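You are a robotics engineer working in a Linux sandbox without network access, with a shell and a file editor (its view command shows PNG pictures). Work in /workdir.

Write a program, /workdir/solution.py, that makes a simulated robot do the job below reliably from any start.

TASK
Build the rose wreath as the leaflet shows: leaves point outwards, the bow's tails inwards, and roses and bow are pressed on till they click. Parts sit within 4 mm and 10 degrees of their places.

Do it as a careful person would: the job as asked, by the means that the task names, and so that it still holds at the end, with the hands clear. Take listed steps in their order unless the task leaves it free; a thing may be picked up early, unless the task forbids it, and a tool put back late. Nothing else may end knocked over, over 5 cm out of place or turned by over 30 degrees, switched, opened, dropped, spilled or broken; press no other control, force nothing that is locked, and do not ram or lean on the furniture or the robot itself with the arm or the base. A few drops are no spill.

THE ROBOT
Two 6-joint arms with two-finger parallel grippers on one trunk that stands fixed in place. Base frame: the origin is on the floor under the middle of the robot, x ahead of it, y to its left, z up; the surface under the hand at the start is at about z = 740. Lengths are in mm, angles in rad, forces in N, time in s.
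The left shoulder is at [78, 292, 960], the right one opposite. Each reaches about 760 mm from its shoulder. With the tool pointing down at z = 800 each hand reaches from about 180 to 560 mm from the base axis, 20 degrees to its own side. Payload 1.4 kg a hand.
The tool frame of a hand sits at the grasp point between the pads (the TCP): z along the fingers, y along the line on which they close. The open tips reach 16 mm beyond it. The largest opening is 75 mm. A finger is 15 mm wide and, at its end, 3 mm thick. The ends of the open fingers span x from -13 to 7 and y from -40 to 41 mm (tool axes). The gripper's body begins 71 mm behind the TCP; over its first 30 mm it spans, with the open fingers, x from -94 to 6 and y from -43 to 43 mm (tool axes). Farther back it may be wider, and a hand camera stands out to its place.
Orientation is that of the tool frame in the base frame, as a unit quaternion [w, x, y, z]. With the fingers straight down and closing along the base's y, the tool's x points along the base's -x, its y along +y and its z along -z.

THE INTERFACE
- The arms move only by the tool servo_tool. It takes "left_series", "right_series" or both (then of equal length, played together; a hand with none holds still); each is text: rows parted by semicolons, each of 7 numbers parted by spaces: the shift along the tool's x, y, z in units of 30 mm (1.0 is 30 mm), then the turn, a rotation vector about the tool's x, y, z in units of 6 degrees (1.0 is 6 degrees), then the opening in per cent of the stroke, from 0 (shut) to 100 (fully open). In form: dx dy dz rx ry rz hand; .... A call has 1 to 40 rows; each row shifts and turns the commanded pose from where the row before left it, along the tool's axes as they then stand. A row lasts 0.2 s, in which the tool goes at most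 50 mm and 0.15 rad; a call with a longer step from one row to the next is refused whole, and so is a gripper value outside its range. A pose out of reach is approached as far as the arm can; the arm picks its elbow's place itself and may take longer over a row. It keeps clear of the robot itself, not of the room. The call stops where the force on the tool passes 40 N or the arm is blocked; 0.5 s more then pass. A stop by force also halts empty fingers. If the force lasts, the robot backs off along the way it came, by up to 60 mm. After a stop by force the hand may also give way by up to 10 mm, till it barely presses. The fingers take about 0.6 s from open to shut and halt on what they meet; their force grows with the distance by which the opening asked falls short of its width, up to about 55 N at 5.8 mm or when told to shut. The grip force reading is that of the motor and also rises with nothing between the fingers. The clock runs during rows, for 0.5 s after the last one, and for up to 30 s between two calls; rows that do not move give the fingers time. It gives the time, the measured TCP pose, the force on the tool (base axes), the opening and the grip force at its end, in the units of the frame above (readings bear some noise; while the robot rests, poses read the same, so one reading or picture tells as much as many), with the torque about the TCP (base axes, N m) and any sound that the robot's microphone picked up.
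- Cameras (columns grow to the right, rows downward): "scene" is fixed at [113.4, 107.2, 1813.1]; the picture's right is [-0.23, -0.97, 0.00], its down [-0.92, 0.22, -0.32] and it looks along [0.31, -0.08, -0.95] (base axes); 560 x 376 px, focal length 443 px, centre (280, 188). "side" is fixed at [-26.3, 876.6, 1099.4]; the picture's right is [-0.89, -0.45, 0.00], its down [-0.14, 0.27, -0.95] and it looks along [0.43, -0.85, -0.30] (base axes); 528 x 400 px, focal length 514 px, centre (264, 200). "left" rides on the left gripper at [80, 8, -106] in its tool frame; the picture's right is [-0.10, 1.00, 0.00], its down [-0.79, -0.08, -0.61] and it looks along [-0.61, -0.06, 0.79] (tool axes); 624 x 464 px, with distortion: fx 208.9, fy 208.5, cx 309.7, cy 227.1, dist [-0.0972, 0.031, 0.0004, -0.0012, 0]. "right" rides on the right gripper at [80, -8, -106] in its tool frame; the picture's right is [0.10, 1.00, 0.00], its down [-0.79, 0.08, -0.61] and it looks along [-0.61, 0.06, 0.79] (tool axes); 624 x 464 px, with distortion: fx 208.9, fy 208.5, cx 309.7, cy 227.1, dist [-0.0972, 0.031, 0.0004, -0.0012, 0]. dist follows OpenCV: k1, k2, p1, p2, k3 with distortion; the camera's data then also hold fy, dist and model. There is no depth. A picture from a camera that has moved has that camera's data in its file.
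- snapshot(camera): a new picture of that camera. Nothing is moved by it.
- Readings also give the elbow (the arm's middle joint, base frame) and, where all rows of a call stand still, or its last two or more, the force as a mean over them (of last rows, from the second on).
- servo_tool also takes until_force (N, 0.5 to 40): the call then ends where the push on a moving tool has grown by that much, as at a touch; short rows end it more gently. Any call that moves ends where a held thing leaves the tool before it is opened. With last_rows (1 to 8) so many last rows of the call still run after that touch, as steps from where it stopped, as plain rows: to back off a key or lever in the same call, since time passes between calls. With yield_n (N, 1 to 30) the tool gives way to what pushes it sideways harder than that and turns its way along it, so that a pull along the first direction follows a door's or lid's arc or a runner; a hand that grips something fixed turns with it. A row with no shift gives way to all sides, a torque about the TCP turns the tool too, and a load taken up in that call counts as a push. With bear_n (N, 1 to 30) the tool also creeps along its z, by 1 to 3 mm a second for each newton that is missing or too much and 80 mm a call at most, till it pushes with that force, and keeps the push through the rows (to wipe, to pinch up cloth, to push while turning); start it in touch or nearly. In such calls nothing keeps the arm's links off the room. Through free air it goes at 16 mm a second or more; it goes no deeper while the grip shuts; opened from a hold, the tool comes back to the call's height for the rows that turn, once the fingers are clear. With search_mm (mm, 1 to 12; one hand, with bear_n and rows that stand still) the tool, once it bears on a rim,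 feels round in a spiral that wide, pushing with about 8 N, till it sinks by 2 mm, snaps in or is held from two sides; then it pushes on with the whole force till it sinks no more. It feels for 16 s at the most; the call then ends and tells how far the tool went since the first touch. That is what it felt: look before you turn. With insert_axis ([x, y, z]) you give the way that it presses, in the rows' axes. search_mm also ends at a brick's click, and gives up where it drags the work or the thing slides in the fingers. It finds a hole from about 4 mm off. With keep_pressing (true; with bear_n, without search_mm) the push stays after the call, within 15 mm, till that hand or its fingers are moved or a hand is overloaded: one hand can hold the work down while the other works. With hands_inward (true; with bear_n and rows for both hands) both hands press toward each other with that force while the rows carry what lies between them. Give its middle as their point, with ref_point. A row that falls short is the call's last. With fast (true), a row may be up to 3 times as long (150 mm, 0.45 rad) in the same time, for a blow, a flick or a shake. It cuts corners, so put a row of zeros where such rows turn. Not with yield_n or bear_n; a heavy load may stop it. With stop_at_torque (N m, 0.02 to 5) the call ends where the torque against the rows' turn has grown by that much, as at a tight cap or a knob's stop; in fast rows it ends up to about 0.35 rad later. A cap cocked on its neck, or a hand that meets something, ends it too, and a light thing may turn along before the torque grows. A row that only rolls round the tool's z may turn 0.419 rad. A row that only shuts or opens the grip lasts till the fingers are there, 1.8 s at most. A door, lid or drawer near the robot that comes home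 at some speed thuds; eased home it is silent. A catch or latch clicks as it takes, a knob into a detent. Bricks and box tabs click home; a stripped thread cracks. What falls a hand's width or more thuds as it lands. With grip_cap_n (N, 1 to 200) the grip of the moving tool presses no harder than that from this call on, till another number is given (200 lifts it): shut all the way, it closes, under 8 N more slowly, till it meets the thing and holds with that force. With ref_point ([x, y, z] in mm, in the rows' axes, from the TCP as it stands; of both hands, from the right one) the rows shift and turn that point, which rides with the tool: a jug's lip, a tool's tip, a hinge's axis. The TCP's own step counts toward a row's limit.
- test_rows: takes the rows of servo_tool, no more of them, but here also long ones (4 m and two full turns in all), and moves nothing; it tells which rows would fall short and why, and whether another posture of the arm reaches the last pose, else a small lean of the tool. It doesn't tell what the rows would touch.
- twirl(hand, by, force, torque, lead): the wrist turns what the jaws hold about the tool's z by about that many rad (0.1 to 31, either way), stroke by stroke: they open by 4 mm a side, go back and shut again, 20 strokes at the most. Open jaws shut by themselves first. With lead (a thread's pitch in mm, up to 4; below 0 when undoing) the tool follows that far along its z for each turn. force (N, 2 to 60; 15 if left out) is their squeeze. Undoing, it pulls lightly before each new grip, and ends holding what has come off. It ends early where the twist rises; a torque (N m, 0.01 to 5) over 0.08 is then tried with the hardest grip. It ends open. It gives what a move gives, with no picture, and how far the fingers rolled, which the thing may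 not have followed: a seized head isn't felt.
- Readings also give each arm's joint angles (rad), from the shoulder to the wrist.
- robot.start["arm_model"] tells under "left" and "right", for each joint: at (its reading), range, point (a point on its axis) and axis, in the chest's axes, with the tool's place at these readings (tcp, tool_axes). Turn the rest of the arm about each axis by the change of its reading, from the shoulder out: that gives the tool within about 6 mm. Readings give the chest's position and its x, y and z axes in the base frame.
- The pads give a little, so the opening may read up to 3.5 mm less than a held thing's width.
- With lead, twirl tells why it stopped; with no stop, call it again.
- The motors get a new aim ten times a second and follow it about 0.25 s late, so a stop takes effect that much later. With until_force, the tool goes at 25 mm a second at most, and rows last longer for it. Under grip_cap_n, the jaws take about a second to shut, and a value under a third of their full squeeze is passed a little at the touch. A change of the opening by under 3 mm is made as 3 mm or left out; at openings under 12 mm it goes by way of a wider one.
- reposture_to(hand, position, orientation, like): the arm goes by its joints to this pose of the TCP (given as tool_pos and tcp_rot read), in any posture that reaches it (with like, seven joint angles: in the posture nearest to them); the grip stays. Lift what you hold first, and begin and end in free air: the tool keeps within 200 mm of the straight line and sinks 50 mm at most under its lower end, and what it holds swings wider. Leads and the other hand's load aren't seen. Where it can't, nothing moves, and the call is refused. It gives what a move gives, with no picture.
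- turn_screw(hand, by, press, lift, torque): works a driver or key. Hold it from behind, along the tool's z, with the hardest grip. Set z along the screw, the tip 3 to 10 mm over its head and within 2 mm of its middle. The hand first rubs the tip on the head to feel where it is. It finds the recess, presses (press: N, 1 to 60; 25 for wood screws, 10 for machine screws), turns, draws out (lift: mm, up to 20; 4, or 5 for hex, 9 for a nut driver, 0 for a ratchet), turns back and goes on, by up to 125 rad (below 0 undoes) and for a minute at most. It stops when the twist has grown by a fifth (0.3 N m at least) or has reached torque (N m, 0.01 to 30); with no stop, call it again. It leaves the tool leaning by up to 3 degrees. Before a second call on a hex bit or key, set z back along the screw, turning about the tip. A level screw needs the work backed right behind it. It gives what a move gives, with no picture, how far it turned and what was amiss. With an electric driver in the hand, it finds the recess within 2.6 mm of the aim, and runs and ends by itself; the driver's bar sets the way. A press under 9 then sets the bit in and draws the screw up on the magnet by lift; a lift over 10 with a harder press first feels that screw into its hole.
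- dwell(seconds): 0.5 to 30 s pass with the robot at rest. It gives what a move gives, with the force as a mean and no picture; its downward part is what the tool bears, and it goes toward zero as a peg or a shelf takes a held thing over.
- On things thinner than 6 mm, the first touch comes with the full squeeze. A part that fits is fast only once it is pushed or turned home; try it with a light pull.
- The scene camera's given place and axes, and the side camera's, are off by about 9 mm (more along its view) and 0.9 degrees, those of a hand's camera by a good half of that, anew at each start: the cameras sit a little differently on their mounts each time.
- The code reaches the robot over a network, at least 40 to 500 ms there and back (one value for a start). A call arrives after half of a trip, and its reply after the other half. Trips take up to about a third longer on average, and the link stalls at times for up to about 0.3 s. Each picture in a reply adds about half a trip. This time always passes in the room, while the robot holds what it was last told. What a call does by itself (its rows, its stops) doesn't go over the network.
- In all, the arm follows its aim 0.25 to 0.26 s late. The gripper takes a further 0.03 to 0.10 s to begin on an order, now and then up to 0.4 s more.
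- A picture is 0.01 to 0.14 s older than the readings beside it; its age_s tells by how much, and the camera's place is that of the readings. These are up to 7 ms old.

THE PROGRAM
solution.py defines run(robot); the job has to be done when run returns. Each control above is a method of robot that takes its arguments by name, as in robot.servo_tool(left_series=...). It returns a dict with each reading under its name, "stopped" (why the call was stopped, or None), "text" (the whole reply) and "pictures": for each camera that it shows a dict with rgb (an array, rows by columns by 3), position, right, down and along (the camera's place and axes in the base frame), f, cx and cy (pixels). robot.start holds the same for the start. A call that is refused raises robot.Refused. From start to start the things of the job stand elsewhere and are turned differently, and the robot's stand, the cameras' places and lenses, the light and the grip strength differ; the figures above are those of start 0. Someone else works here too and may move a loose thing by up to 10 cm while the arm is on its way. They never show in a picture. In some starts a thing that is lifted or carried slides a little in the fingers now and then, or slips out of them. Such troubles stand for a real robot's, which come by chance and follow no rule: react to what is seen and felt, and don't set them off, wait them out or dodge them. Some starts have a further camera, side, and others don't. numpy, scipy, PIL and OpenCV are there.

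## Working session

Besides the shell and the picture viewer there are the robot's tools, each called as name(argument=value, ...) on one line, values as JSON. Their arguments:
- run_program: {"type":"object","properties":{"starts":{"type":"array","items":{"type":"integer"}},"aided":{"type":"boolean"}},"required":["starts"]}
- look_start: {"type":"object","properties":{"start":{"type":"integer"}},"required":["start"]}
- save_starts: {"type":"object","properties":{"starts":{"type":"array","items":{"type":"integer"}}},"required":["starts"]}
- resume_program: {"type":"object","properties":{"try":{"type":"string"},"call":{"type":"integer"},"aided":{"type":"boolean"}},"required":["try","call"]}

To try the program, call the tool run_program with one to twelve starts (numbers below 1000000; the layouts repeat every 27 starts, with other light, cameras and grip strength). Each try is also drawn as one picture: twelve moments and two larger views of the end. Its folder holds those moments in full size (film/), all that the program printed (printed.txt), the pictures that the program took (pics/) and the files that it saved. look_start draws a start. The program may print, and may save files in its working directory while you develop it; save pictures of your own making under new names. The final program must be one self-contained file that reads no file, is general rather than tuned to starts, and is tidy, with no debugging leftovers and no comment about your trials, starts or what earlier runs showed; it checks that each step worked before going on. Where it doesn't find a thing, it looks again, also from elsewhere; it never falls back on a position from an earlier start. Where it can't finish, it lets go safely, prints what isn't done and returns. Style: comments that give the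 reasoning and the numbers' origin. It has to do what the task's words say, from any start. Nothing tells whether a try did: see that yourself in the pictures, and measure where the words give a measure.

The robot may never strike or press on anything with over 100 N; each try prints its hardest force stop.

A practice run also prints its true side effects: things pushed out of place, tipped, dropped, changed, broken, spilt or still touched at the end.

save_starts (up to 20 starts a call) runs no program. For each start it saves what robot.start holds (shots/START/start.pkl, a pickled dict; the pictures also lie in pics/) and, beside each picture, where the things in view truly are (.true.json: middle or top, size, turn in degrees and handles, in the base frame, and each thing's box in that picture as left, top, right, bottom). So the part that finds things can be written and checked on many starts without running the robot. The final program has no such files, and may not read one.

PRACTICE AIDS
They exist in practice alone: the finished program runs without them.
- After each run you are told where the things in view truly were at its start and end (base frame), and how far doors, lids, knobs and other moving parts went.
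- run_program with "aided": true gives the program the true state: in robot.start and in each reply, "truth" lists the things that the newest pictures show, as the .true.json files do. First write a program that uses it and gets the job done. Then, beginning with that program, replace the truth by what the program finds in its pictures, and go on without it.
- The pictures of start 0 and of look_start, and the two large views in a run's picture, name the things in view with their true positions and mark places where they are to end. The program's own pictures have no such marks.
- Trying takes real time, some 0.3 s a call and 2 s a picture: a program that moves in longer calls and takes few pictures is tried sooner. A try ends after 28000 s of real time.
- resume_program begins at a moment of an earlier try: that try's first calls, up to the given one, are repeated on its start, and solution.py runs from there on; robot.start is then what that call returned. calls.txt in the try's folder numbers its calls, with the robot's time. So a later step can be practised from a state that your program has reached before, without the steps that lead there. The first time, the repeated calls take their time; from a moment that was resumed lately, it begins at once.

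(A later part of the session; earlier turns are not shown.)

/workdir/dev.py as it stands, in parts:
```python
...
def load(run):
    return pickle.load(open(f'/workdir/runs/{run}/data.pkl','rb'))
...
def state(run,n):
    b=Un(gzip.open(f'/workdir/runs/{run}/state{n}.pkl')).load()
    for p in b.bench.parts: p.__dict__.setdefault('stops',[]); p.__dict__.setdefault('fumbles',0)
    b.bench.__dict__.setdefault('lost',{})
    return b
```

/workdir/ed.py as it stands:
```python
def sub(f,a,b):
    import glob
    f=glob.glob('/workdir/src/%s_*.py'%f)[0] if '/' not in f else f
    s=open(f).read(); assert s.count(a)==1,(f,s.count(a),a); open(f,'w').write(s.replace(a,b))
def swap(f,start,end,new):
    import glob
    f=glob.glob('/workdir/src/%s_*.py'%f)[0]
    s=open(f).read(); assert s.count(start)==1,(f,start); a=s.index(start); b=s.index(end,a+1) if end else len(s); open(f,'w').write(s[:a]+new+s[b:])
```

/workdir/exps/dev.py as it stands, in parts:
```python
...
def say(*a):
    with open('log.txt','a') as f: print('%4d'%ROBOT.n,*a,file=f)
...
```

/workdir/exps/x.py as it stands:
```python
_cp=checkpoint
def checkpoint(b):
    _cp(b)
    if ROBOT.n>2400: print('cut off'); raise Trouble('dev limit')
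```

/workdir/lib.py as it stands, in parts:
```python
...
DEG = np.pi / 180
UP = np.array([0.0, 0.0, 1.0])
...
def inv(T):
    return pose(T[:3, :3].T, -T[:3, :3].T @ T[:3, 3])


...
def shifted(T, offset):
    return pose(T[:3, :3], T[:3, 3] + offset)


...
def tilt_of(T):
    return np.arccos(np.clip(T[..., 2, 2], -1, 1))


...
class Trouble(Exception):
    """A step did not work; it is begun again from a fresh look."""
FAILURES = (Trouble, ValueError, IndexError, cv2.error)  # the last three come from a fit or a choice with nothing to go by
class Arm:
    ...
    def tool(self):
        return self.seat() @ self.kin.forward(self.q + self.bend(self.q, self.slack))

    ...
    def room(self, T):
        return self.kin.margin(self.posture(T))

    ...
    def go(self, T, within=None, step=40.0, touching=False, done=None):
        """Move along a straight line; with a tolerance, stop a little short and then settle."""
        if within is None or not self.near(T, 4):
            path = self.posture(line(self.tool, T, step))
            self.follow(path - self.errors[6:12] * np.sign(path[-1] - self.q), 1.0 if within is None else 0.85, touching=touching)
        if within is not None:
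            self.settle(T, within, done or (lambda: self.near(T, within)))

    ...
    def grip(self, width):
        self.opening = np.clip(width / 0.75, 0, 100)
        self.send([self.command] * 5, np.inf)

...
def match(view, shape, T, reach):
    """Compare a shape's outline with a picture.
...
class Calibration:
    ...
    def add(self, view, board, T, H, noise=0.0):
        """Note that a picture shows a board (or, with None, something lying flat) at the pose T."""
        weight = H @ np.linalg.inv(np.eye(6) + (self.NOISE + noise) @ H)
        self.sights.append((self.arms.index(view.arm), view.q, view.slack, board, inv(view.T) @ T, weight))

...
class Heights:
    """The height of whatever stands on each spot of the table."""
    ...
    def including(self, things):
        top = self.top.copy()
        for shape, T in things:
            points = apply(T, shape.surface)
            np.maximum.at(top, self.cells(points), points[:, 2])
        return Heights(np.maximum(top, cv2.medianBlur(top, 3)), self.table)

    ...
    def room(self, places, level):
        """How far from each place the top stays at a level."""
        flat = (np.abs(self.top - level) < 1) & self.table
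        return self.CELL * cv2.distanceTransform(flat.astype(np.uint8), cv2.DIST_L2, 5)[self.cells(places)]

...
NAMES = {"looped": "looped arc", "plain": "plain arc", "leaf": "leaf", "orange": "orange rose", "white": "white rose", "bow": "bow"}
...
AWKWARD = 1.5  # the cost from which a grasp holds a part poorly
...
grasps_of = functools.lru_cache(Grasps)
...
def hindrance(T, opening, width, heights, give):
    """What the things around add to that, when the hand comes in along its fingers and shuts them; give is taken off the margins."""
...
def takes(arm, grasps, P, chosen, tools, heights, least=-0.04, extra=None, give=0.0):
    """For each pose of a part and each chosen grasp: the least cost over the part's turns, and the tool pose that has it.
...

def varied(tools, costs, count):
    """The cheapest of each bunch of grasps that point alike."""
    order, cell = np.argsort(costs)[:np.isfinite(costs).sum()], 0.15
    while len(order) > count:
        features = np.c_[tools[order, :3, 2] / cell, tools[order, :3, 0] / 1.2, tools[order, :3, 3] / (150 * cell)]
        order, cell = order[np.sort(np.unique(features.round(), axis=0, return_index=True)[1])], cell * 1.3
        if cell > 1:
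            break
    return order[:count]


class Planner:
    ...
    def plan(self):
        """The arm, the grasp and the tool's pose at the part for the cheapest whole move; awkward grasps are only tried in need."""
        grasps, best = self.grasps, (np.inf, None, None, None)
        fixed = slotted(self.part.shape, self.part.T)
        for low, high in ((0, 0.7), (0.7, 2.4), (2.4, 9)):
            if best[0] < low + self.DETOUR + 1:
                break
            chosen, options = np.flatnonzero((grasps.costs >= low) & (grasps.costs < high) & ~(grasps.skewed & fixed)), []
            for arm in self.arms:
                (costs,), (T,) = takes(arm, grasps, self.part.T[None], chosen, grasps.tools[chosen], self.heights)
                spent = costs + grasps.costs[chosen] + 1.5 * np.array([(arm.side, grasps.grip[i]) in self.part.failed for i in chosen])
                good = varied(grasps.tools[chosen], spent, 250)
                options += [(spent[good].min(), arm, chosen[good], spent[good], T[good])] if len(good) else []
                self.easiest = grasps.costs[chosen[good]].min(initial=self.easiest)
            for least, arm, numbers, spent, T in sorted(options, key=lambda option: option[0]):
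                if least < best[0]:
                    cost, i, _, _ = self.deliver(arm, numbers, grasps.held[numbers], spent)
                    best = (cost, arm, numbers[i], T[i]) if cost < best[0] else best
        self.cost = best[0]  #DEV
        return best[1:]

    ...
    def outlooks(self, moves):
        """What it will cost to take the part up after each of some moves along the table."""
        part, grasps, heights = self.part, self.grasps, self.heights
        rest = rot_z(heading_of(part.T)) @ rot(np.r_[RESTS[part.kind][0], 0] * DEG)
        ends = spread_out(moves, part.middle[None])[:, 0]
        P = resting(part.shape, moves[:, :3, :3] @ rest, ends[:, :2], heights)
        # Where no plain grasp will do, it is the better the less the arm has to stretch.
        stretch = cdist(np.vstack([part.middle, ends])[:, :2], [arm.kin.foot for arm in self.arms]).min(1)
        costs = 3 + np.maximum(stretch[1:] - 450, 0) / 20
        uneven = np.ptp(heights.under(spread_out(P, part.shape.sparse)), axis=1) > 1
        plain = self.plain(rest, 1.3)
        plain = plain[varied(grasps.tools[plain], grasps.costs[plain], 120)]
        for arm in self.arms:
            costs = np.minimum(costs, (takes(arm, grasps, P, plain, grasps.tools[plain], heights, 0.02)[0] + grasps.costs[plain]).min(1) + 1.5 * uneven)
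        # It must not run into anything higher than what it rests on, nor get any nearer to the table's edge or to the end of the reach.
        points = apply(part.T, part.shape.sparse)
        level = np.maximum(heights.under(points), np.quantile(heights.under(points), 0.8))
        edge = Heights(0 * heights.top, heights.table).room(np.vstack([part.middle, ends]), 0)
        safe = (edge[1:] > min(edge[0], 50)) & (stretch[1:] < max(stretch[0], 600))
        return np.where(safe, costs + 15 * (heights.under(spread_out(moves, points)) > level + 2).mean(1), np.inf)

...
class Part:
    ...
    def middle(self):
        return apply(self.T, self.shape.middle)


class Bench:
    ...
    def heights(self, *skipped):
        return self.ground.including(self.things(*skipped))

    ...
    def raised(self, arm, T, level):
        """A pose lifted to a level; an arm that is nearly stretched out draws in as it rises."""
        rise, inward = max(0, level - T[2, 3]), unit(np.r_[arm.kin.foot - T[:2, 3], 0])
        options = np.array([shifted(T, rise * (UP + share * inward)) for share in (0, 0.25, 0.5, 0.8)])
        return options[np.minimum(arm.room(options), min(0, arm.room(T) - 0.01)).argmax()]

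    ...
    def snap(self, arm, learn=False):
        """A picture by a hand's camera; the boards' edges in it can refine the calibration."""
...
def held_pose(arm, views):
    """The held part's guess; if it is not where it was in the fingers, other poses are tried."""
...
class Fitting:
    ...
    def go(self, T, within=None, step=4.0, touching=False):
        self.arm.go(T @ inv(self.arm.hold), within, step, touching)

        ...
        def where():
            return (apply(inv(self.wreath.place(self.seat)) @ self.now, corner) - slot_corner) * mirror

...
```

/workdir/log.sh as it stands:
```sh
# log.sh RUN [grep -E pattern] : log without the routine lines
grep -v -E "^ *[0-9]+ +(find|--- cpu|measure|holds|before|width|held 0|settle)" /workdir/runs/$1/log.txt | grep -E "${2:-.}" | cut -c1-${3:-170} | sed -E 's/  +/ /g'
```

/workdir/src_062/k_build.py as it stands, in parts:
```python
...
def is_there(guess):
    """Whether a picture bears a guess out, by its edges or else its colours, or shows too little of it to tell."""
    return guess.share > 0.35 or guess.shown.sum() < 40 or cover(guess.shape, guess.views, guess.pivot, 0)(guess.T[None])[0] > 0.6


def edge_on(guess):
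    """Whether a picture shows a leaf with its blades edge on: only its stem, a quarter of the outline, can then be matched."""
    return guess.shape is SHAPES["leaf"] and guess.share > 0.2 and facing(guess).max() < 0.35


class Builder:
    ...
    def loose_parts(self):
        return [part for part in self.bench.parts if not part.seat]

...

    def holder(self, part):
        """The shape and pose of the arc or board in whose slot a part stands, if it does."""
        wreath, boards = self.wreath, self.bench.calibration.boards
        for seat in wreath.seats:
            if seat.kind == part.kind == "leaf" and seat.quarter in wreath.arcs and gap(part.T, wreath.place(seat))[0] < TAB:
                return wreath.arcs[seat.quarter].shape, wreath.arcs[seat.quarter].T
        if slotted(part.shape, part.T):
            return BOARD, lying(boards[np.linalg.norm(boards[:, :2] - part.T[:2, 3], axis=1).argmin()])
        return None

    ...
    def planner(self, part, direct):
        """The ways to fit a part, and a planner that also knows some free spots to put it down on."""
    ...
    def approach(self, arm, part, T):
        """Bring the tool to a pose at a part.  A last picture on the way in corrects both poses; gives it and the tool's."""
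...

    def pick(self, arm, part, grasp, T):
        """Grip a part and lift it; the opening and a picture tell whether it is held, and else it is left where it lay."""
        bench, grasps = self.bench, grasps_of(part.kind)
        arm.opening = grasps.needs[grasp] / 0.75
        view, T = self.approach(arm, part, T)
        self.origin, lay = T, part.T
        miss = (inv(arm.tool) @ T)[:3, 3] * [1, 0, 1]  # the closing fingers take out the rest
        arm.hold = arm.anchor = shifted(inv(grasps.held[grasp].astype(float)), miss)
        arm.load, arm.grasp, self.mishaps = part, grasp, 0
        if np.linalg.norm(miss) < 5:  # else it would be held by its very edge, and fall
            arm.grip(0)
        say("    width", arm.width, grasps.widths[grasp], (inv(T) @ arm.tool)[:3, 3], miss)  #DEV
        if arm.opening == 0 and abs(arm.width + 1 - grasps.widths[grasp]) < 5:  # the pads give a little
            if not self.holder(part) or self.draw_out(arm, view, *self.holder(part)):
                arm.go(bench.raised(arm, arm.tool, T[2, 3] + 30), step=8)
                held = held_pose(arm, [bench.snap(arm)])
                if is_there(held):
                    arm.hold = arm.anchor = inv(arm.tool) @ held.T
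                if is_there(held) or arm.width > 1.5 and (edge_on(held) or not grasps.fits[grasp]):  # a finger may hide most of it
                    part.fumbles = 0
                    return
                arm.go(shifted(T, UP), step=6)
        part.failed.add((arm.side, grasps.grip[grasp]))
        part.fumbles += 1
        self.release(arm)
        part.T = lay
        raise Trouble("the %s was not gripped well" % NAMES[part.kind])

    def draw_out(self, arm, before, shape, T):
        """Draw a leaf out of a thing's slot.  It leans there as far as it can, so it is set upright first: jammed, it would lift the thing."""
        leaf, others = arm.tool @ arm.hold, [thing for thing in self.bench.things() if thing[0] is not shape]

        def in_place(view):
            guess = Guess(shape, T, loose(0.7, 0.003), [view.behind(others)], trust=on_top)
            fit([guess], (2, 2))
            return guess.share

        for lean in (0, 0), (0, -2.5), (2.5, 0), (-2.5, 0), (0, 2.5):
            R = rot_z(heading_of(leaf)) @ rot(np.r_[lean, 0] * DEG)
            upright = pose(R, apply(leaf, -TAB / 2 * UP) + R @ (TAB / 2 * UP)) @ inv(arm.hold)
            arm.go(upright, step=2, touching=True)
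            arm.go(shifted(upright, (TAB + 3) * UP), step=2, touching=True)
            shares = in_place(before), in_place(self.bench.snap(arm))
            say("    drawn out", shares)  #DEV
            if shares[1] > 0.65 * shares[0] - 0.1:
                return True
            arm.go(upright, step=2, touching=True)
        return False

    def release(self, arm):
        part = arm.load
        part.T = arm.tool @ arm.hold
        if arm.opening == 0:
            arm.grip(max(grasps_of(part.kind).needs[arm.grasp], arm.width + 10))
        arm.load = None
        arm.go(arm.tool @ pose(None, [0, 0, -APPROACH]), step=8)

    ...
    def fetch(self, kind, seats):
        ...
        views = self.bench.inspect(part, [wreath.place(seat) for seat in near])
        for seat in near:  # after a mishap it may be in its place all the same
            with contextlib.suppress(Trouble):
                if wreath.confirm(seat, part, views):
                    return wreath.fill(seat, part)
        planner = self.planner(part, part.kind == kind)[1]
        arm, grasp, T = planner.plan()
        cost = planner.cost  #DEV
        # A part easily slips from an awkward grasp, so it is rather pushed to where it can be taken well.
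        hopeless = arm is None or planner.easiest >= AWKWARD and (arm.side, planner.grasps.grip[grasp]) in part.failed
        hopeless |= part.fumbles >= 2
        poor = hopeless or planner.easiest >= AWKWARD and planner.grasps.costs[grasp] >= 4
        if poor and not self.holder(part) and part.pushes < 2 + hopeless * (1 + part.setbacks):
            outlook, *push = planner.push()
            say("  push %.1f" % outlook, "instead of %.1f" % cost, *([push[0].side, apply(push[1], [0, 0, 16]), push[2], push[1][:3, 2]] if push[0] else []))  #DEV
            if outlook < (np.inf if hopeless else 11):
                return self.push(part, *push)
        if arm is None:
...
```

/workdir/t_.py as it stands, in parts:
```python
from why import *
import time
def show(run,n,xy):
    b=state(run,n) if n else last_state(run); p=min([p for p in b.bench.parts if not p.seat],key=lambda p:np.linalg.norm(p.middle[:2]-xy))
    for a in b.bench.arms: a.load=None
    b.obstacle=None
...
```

View /workdir/tmp/seen.png

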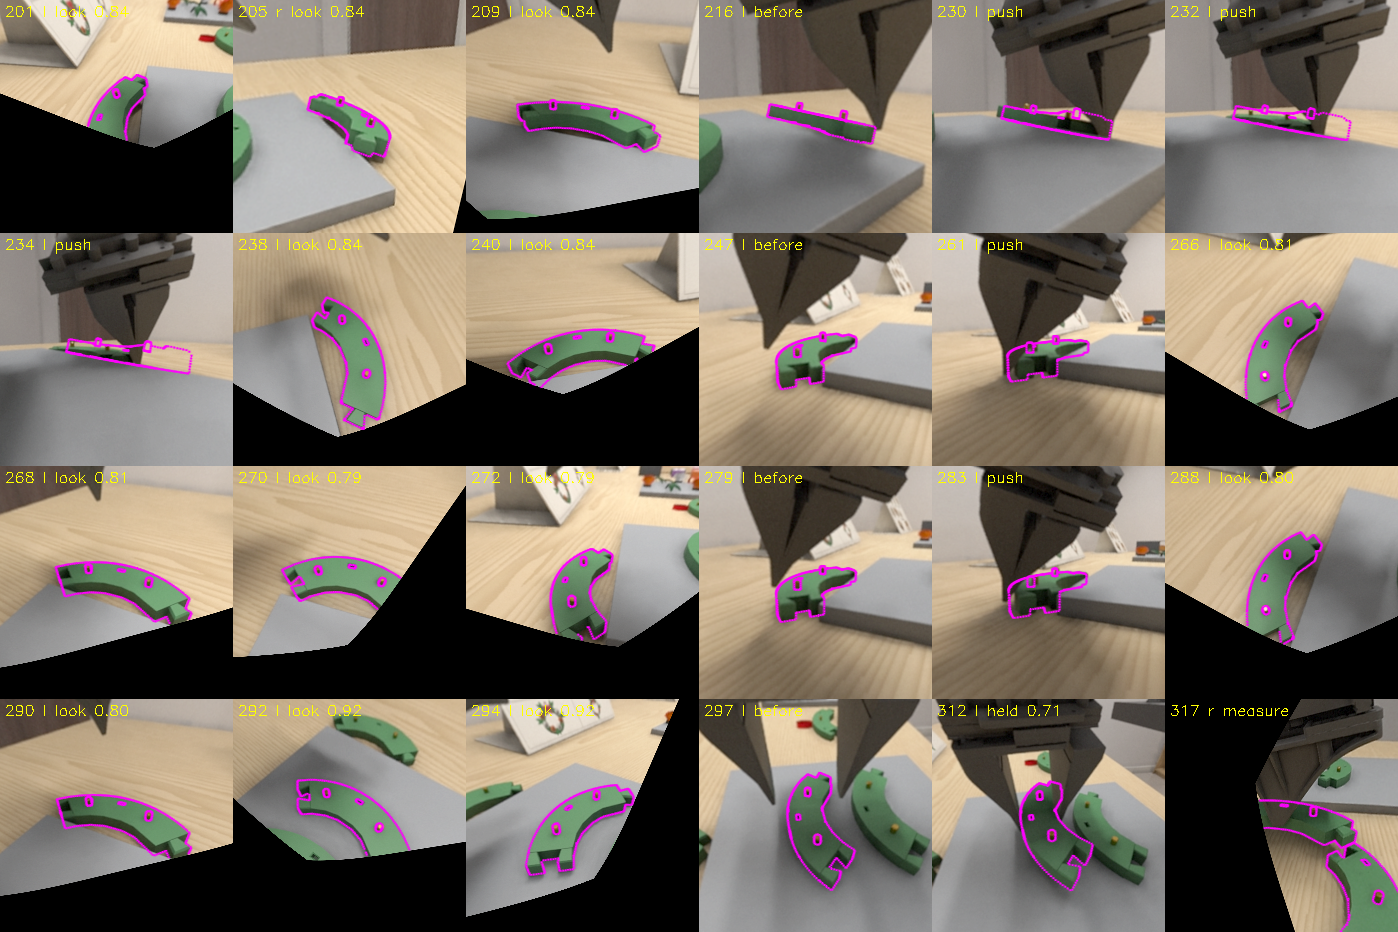

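```bash
cd /workdir && for r in $(ls runs | grep -E "0[56][0-9]_start(13|40|67|94|121|148)$"); do echo == $r; ./log.sh $r "FETCH|push|SETBACK|plan|BRING|width" 150 | grep -A4 -E "FETCH plain \[ ?(66|67|68|69|70)[0-9]\." | head -12; done; echo; echo "all pushes:"; grep -H " push .* instead of" runs/05[7-9]*/log.txt runs/06*/log.txt | grep -v "062_start120" | awk '{print $1}' | cut -d/ -f2 | sort | uniq -c | tr '\n' ' '
```

```text
== 056_start13
 180 FETCH plain [677.1 261.9 760.1] tilt 17
 185 push 13.5 instead of inf left [677.6 339.8 744.8] [ 8.2 -34. 0. ] [ 0.6 -0. -0.8]
 206 FETCH plain [679.6 241.3 761.4] tilt 18
 211 push 14.1 instead of inf left [680.8 316.3 743.5] [ 9.5 -33.7 0. ] [ 0.6 -0.1 -0.8]
 230 FETCH plain [689.7 225.5 759.9] tilt 15
 235 push 14.5 instead of inf left [679.5 296.8 744.8] [ 5.3 -34.6 0. ] [ 0.6 -0.1 -0.8]
 252 FETCH plain [693.8 205.4 759.1] tilt 13
 257 SETBACK no grasp for the plain arc
 257 FETCH plain [698.6 202.2 752.1] tilt 0
 261 push 14.8 instead of inf left [677.8 271.5 743. ] [ 28.2 -20.7 0. ] [ 0.5 -0.1 -0.9]
 279 FETCH plain [714.3 192.6 752.1] tilt 0
 284 SETBACK no grasp for the plain arc
== 057_start40
 173 FETCH plain [677.7 261. 760.2] tilt 18
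 178 push 6.5 instead of inf left [678. 338.9 745.9] [ 33.4 -43.7 0. ] [ 0.6 -0. -0.8]
 195 FETCH plain [699.7 231.3 761.3] tilt 19
 200 plan 7.0 left grip 3 cost 3.6 lean 41 room 0.10 at [691.7 230.1 759.9]
 209 BRING 1.6 seat (3, 0) [ 383. -101.3 758.1] lean 53 room 0.70
 264 FETCH plain [563.8 243.7 765.2] tilt 0
 270 plan 0.9 left grip 0 cost 0.2 lean 15 room 0.13 at [561.1 243.5 765.5]
== 060_start94
 205 FETCH plain [678.2 262.4 759.2] tilt 17
 210 push 6.8 instead of inf left [678.7 338.7 745.9] [ 17.9 -62.5 0. ] [ 0.6 -0. -0.8]
 238 FETCH plain [689.4 213.7 760.4] tilt 19
 243 push 9.2 instead of inf left [684. 138.9 761.2] [-16.4 62.9 0. ] [ 0.7 0.3 -0.6]
 260 FETCH plain [691.5 234.7 758.2] tilt 13
 265 plan 8.2 left grip 3 cost 3.6 lean 43 room 0.01 at [704.2 227.1 757.5]
 276 BRING 1.6 seat (3, 0) [ 423.2 -110.3 756.4] lean 52 room 0.57
 309 FETCH plain [563.5 244.8 765.3] tilt 1
 315 plan 0.9 left grip 0 cost 0.2 lean 15 room 0.12 at [561.9 241.7 765.4]
== 062_start121
 183 FETCH plain [678. 259.6 760.4] tilt 17
 188 push 6.7 instead of inf left [677.3 335.3 745.3] [ 30.5 -57.4 0. ] [ 0.4 -0.4 -0.8]
 207 FETCH plain [700.5 215.6 761. ] tilt 19
 212 push 5.2 instead of inf left [685.4 258.4 743.5] [40.9 50.5 0. ] [ 0.6 -0.1 -0.8]
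 230 FETCH plain [730.3 252.9 759.5] tilt 11
 241 plan 8.2 left grip 3 cost 3.6 lean 42 room 0.01 at [703.7 214.6 758.7]
 255 BRING 1.6 seat (3, 0) [ 400.2 -100.6 757.7] lean 53 room 0.69
== 063_start148
 174 FETCH plain [676.1 263.6 761. ] tilt 19
 179 push 8.0 instead of inf left [649.7 246.4 758. ] [ 9.2 -59.3 0. ] [ 0.6 -0.4 -0.7]
 196 FETCH plain [682.7 219.4 760.7] tilt 19
 209 push 10.4 instead of inf left [690.9 182.1 746.8] [ 8.5 64.4 0. ] [ 0.6 0.4 -0.7]
 235 FETCH plain [691.7 307.4 759.2] tilt 16
 240 push 9.3 instead of inf left [698.2 380.4 746.8] [-25.4 -24.1 0. ] [ 0.6 -0.4 -0.7]
 263 FETCH plain [687.5 317.6 751.9] tilt 0
 268 SETBACK no grasp for the plain arc
 268 FETCH plain [688.1 313.8 751.3] tilt 0
 272 push 9.9 instead of inf left [703.7 368.2 746.8] [-26. -23.4 0. ] [ 0.6 -0.4 -0.7]
 285 FETCH plain [688.8 312.9 751.3] tilt 0
 290 SETBACK no grasp for the plain arc

all pushes:
      3 057_start28       8 057_start31       2 057_start37       1 057_start40       2 057_start42       2 057_start48       3 058_start34       2 058_start49       1 058_start50       1 058_start53       4 058_start69       6 058_start75       7 058_start78       2 059_start82       7 059_start83       7 059_start85       1 059_start87       3 059_start91       2 060_start100       1 060_start82       8 060_start86       3 060_start88       2 060_start94      16 060_start96       3 060_start97       1 061_start101       3 061_start103       1 061_start109       2 061_start110       3 061_start112       2 062_start113       2 062_start115       2 062_start118       2 062_start121       2 062_start124       1 063_start127      18 063_start132       3 063_start137      13 063_start139       9 063_start141       6 063_start142       5 063_start143       3 063_start145       8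 063_start148       4 063_start150 
```

```bash
cd /workdir && export OMP_NUM_THREADS=1 && cat > tmp/e.py <<'E'
from ed import *
sub('g','''        # Where no plain grasp will do, it is the better the less the arm has to stretch.
        stretch = cdist(np.vstack([part.middle, ends])[:, :2], [arm.kin.foot for arm in self.arms]).min(1)
        costs = 3 + np.maximum(stretch[1:] - 450, 0) / 20
''','''        # Where no plain grasp will do, it is the better the less the arm has to stretch; it must not be pushed out of reach.
        stretch = cdist(np.vstack([part.middle, ends])[:, :2], [arm.kin.foot for arm in self.arms]).min(1)
        costs = np.where(stretch[1:] < max(stretch[0], 640), 3 + np.maximum(stretch[1:] - 450, 0) / 20, np.inf)
''')
sub('g','''        # It must not run into anything higher than what it rests on, nor get any nearer to the table's edge or to the end of the reach.
''','''        # It must not run into anything higher than what it rests on; within 50 mm of the table's edge, it must move away from that.
''')
sub('g','''        safe = (edge[1:] > min(edge[0], 50)) & (stretch[1:] < max(stretch[0], 600))
        return np.where(safe, costs''','''        return np.where(edge[1:] > min(edge[0] + 4, 50), costs''')
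sub('g','''def varied(tools, costs, count):''','''def plain_grasp(arms, part, heights):
    """The best grasp that holds a part well, as the tool's pose, its opening and its width; None if there is no room for one."""
    grasps = grasps_of(part.kind)
    chosen = np.flatnonzero(grasps.costs < AWKWARD)
    costs, T = (np.hstack(column)[0] for column in zip(*(takes(arm, grasps, part.T[None], chosen, grasps.tools[chosen], heights, 0.05) for arm in arms)))
    chosen = np.tile(chosen, len(arms))
    best = [(costs + grasps.costs[chosen]).argmin()]
    return (T[best], grasps.needs[chosen[best]], grasps.widths[chosen[best]]) if np.isfinite(costs.min()) else None


def varied(tools, costs, count):''')
sub('g','''                good = varied(grasps.tools[chosen], spent, 250)
''','''                spent += 20 * fixed * np.maximum(0.22 - arm.room(T), 0)  # setting it upright in its slot takes reach to spare
                good = varied(grasps.tools[chosen], spent, 250)
''')
sub('k','''    def holder(self, part):''','''    def blocker(self, part):
        """A loose part that keeps the hand from a plain grasp on another one, and can itself be taken well."""
        bench, others = self.bench, [each for each in self.loose_parts() if each is not part]
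        grasp = plain_grasp(bench.arms, part, bench.heights(part, *others))
        for each in others if grasp else ():
            hinders = np.isinf(hindrance(*grasp, Heights().including([(each.shape, each.T)]), 0)[0])
            if hinders and each.setbacks < 3 and plain_grasp(bench.arms, each, bench.heights(each)):
                return each
        return None

    def holder(self, part):''')
swap('k','''    def pick(self, arm, part, grasp, T):''','''    def draw_out(self''','''    def pick(self, arm, part, grasp, T):
        """Take a part up; unless it is surely held and free, it is left where it lay."""
        grasps = grasps_of(part.kind)
        arm.opening = grasps.needs[grasp] / 0.75
        view, T = self.approach(arm, part, T)
        self.origin, lay = T, part.T
        miss = (inv(arm.tool) @ T)[:3, 3] * [1, 0, 1]  # the closing fingers take out the rest
        arm.hold = arm.anchor = shifted(inv(grasps.held[grasp].astype(float)), miss)
        arm.load, arm.grasp, self.mishaps = part, grasp, 0
        say("    miss", (inv(T) @ arm.tool)[:3, 3], miss)  #DEV
        with contextlib.suppress(*FAILURES):
            if np.linalg.norm(miss) < 5 and self.lift(arm, view):  # from farther off it would be held by its very edge, and fall
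                part.fumbles = 0
                return
        part.failed.add((arm.side, grasps.grip[grasp]))
        part.fumbles += 1
        if arm.dropped:
            raise Trouble("the %s has slipped out" % NAMES[part.kind])
        with contextlib.suppress(Trouble):
            if arm.tool[2, 3] > T[2, 3] + 6:
                arm.go(shifted(T, UP), step=6)
        self.release(arm, lay)
        raise Trouble("the %s was not gripped well" % NAMES[part.kind])

    def lift(self, arm, before):
        """Shut the fingers and lift the part; the opening and a picture tell whether it is held."""
        part, grasps = arm.load, grasps_of(arm.load.kind)
        arm.grip(0)
        say("    width", arm.width, grasps.widths[arm.grasp])  #DEV
        if abs(arm.width + 1 - grasps.widths[arm.grasp]) > 5:  # the pads give a little
            return False
        if self.holder(part) and not self.draw_out(arm, before, *self.holder(part)):
            return False
        arm.go(self.bench.raised(arm, arm.tool, self.origin[2, 3] + 30), step=8)
        held = held_pose(arm, [self.bench.snap(arm)])
        if is_there(held):
            arm.hold = arm.anchor = inv(arm.tool) @ held.T
        return is_there(held) or arm.width > 1.5 and (edge_on(held) or not grasps.fits[arm.grasp])  # a finger may hide most of it

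''')
sub('k','''    def release(self, arm):
        part = arm.load
        part.T = arm.tool @ arm.hold
        if arm.opening == 0:
            arm.grip(max(grasps_of(part.kind).needs[arm.grasp], arm.width + 10))
        arm.load = None
''','''    def release(self, arm, T=None):
        """Let go of the part and draw back; it is taken to lie as it was held, unless a pose is given."""
        part, arm.load = arm.load, None
        part.T = arm.tool @ arm.hold if T is None else T
        if arm.opening == 0:
            arm.grip(max(grasps_of(part.kind).needs[arm.grasp], arm.width + 10))
''')
sub('k','''        # A part easily slips from an awkward grasp, so it is rather pushed to where it can be taken well.
''','''        # A part easily slips from an awkward grasp.  So room is made for a plain one, or else it is pushed to where there is room.
        if planner.easiest >= AWKWARD and part is not self.obstacle:
            self.obstacle = self.blocker(part)
            say("  blocker", self.obstacle and (self.obstacle.kind, self.obstacle.middle))  #DEV
            if self.obstacle:
                return
''')
E
cat ed.py; ./r.sh tmp/e.py; python3 build.py exps/dev.py exps/x.py >/dev/null; sed -n '/def pick/,/def draw_out/p' src/k_build.py | tail -8
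cat > tmp/q.py <<'E'
from t_ import *
import time
for run in sorted(glob.glob('runs/06[0-3]_*')+glob.glob('runs/05[89]_*')):
    run=run[5:]
    if run in('062_start120','063_start132'): continue
    L=open('runs/%s/log.txt'%run).read().split('\n'); last=None; done=0
    for l in L:
        m=re.match(r' *(\d+) FETCH (\w+) \[ *(\S+) +(\S+) ',l)
        if m: last=m
        m2=re.match(r' *\d+ +plan .* cost ([\d.]+)',l)
        if ' push ' in l and 'instead' in l or m2 and float(m2[1])>=1.5:
            if done>=2: continue
            try: b=state(run,int(last[1]))
            except Exception as e: continue
            done+=1
            xy=[float(last[3]),float(last[4])]; p=min(b.loose_parts(),key=lambda p:np.linalg.norm(p.middle[:2]-xy))
            for a in b.bench.arms: a.load=None
            own=plain_grasp(b.bench.arms,p,b.bench.heights(p)); k=b.blocker(p)
            if k: print(run,last[1],p.kind,p.middle.round(),'T%.0f'%(tilt_of(p.T)/DEG),'own',bool(own),'blocker',k.kind,k.middle.round(),l[5:45])
E
timeout 550 ./r.sh tmp/q.py 2>&1 | cut -c1-200
```

```text
def sub(f,a,b):
    import glob
    f=glob.glob('/workdir/src/%s_*.py'%f)[0] if '/' not in f else f
    s=open(f).read(); assert s.count(a)==1,(f,s.count(a),a); open(f,'w').write(s.replace(a,b))
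def swap(f,start,end,new):
    import glob
    f=glob.glob('/workdir/src/%s_*.py'%f)[0]
    s=open(f).read(); assert s.count(start)==1,(f,start); a=s.index(start); b=s.index(end,a+1) if end else len(s); open(f,'w').write(s[:a]+new+s[b:])
            return False
        arm.go(self.bench.raised(arm, arm.tool, self.origin[2, 3] + 30), step=8)
        held = held_pose(arm, [self.bench.snap(arm)])
        if is_there(held):
            arm.hold = arm.anchor = inv(arm.tool) @ held.T
        return is_there(held) or arm.width > 1.5 and (edge_on(held) or not grasps.fits[arm.grasp])  # a finger may hide most of it

    def draw_out(self, arm, before, shape, T):
058_start69 457 leaf [ 212. -138.  741.] T34 own False blocker white [ 324. -122.  771.]   push 3.8 instead of 10.0 right [ 181.2
058_start69 481 leaf [ 220. -140.  741.] T34 own False blocker white [ 324. -122.  771.]   push 3.3 instead of inf right [ 197.6 
059_start92 165 looped [582.   8. 751.] T2 own True blocker orange [534. 109. 757.]   plan 3.7 left grip 4 cost 1.6 lean 38 
060_start86 141 looped [573.  67. 751.] T2 own True blocker bow [529. 170. 755.]   plan 3.2 left grip 4 cost 1.6 lean 38 
060_start96 409 leaf [ 212. -139.  741.] T34 own False blocker white [ 310. -126.  771.]   push 3.6 instead of inf right [ 182.5 
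060_start96 432 leaf [ 218. -154.  741.] T34 own False blocker white [ 310. -126.  771.]   plan 8.4 left grip 0 cost 2.6 lean 42 
061_start123 436 leaf [ 212. -138.  741.] T34 own False blocker orange [ 346. -134.  769.]   plan 7.6 right grip 1 cost 1.8 lean 18
062_start119 163 looped [581.   5. 751.] T2 own False blocker orange [532.  94. 757.]   plan 3.9 left grip 4 cost 1.6 lean 38 
063_start150 465 leaf [ 214. -138.  741.] T35 own False blocker bow [ 326. -136.  770.]   push 4.2 instead of inf right [ 236.1 
063_start150 486 leaf [ 211. -108.  741.] T33 own False blocker bow [ 326. -136.  770.]   push 5.0 instead of inf right [ 178.9 
```

```bash
cd /workdir && cp -r src src_064
```

```text
(no output)
```

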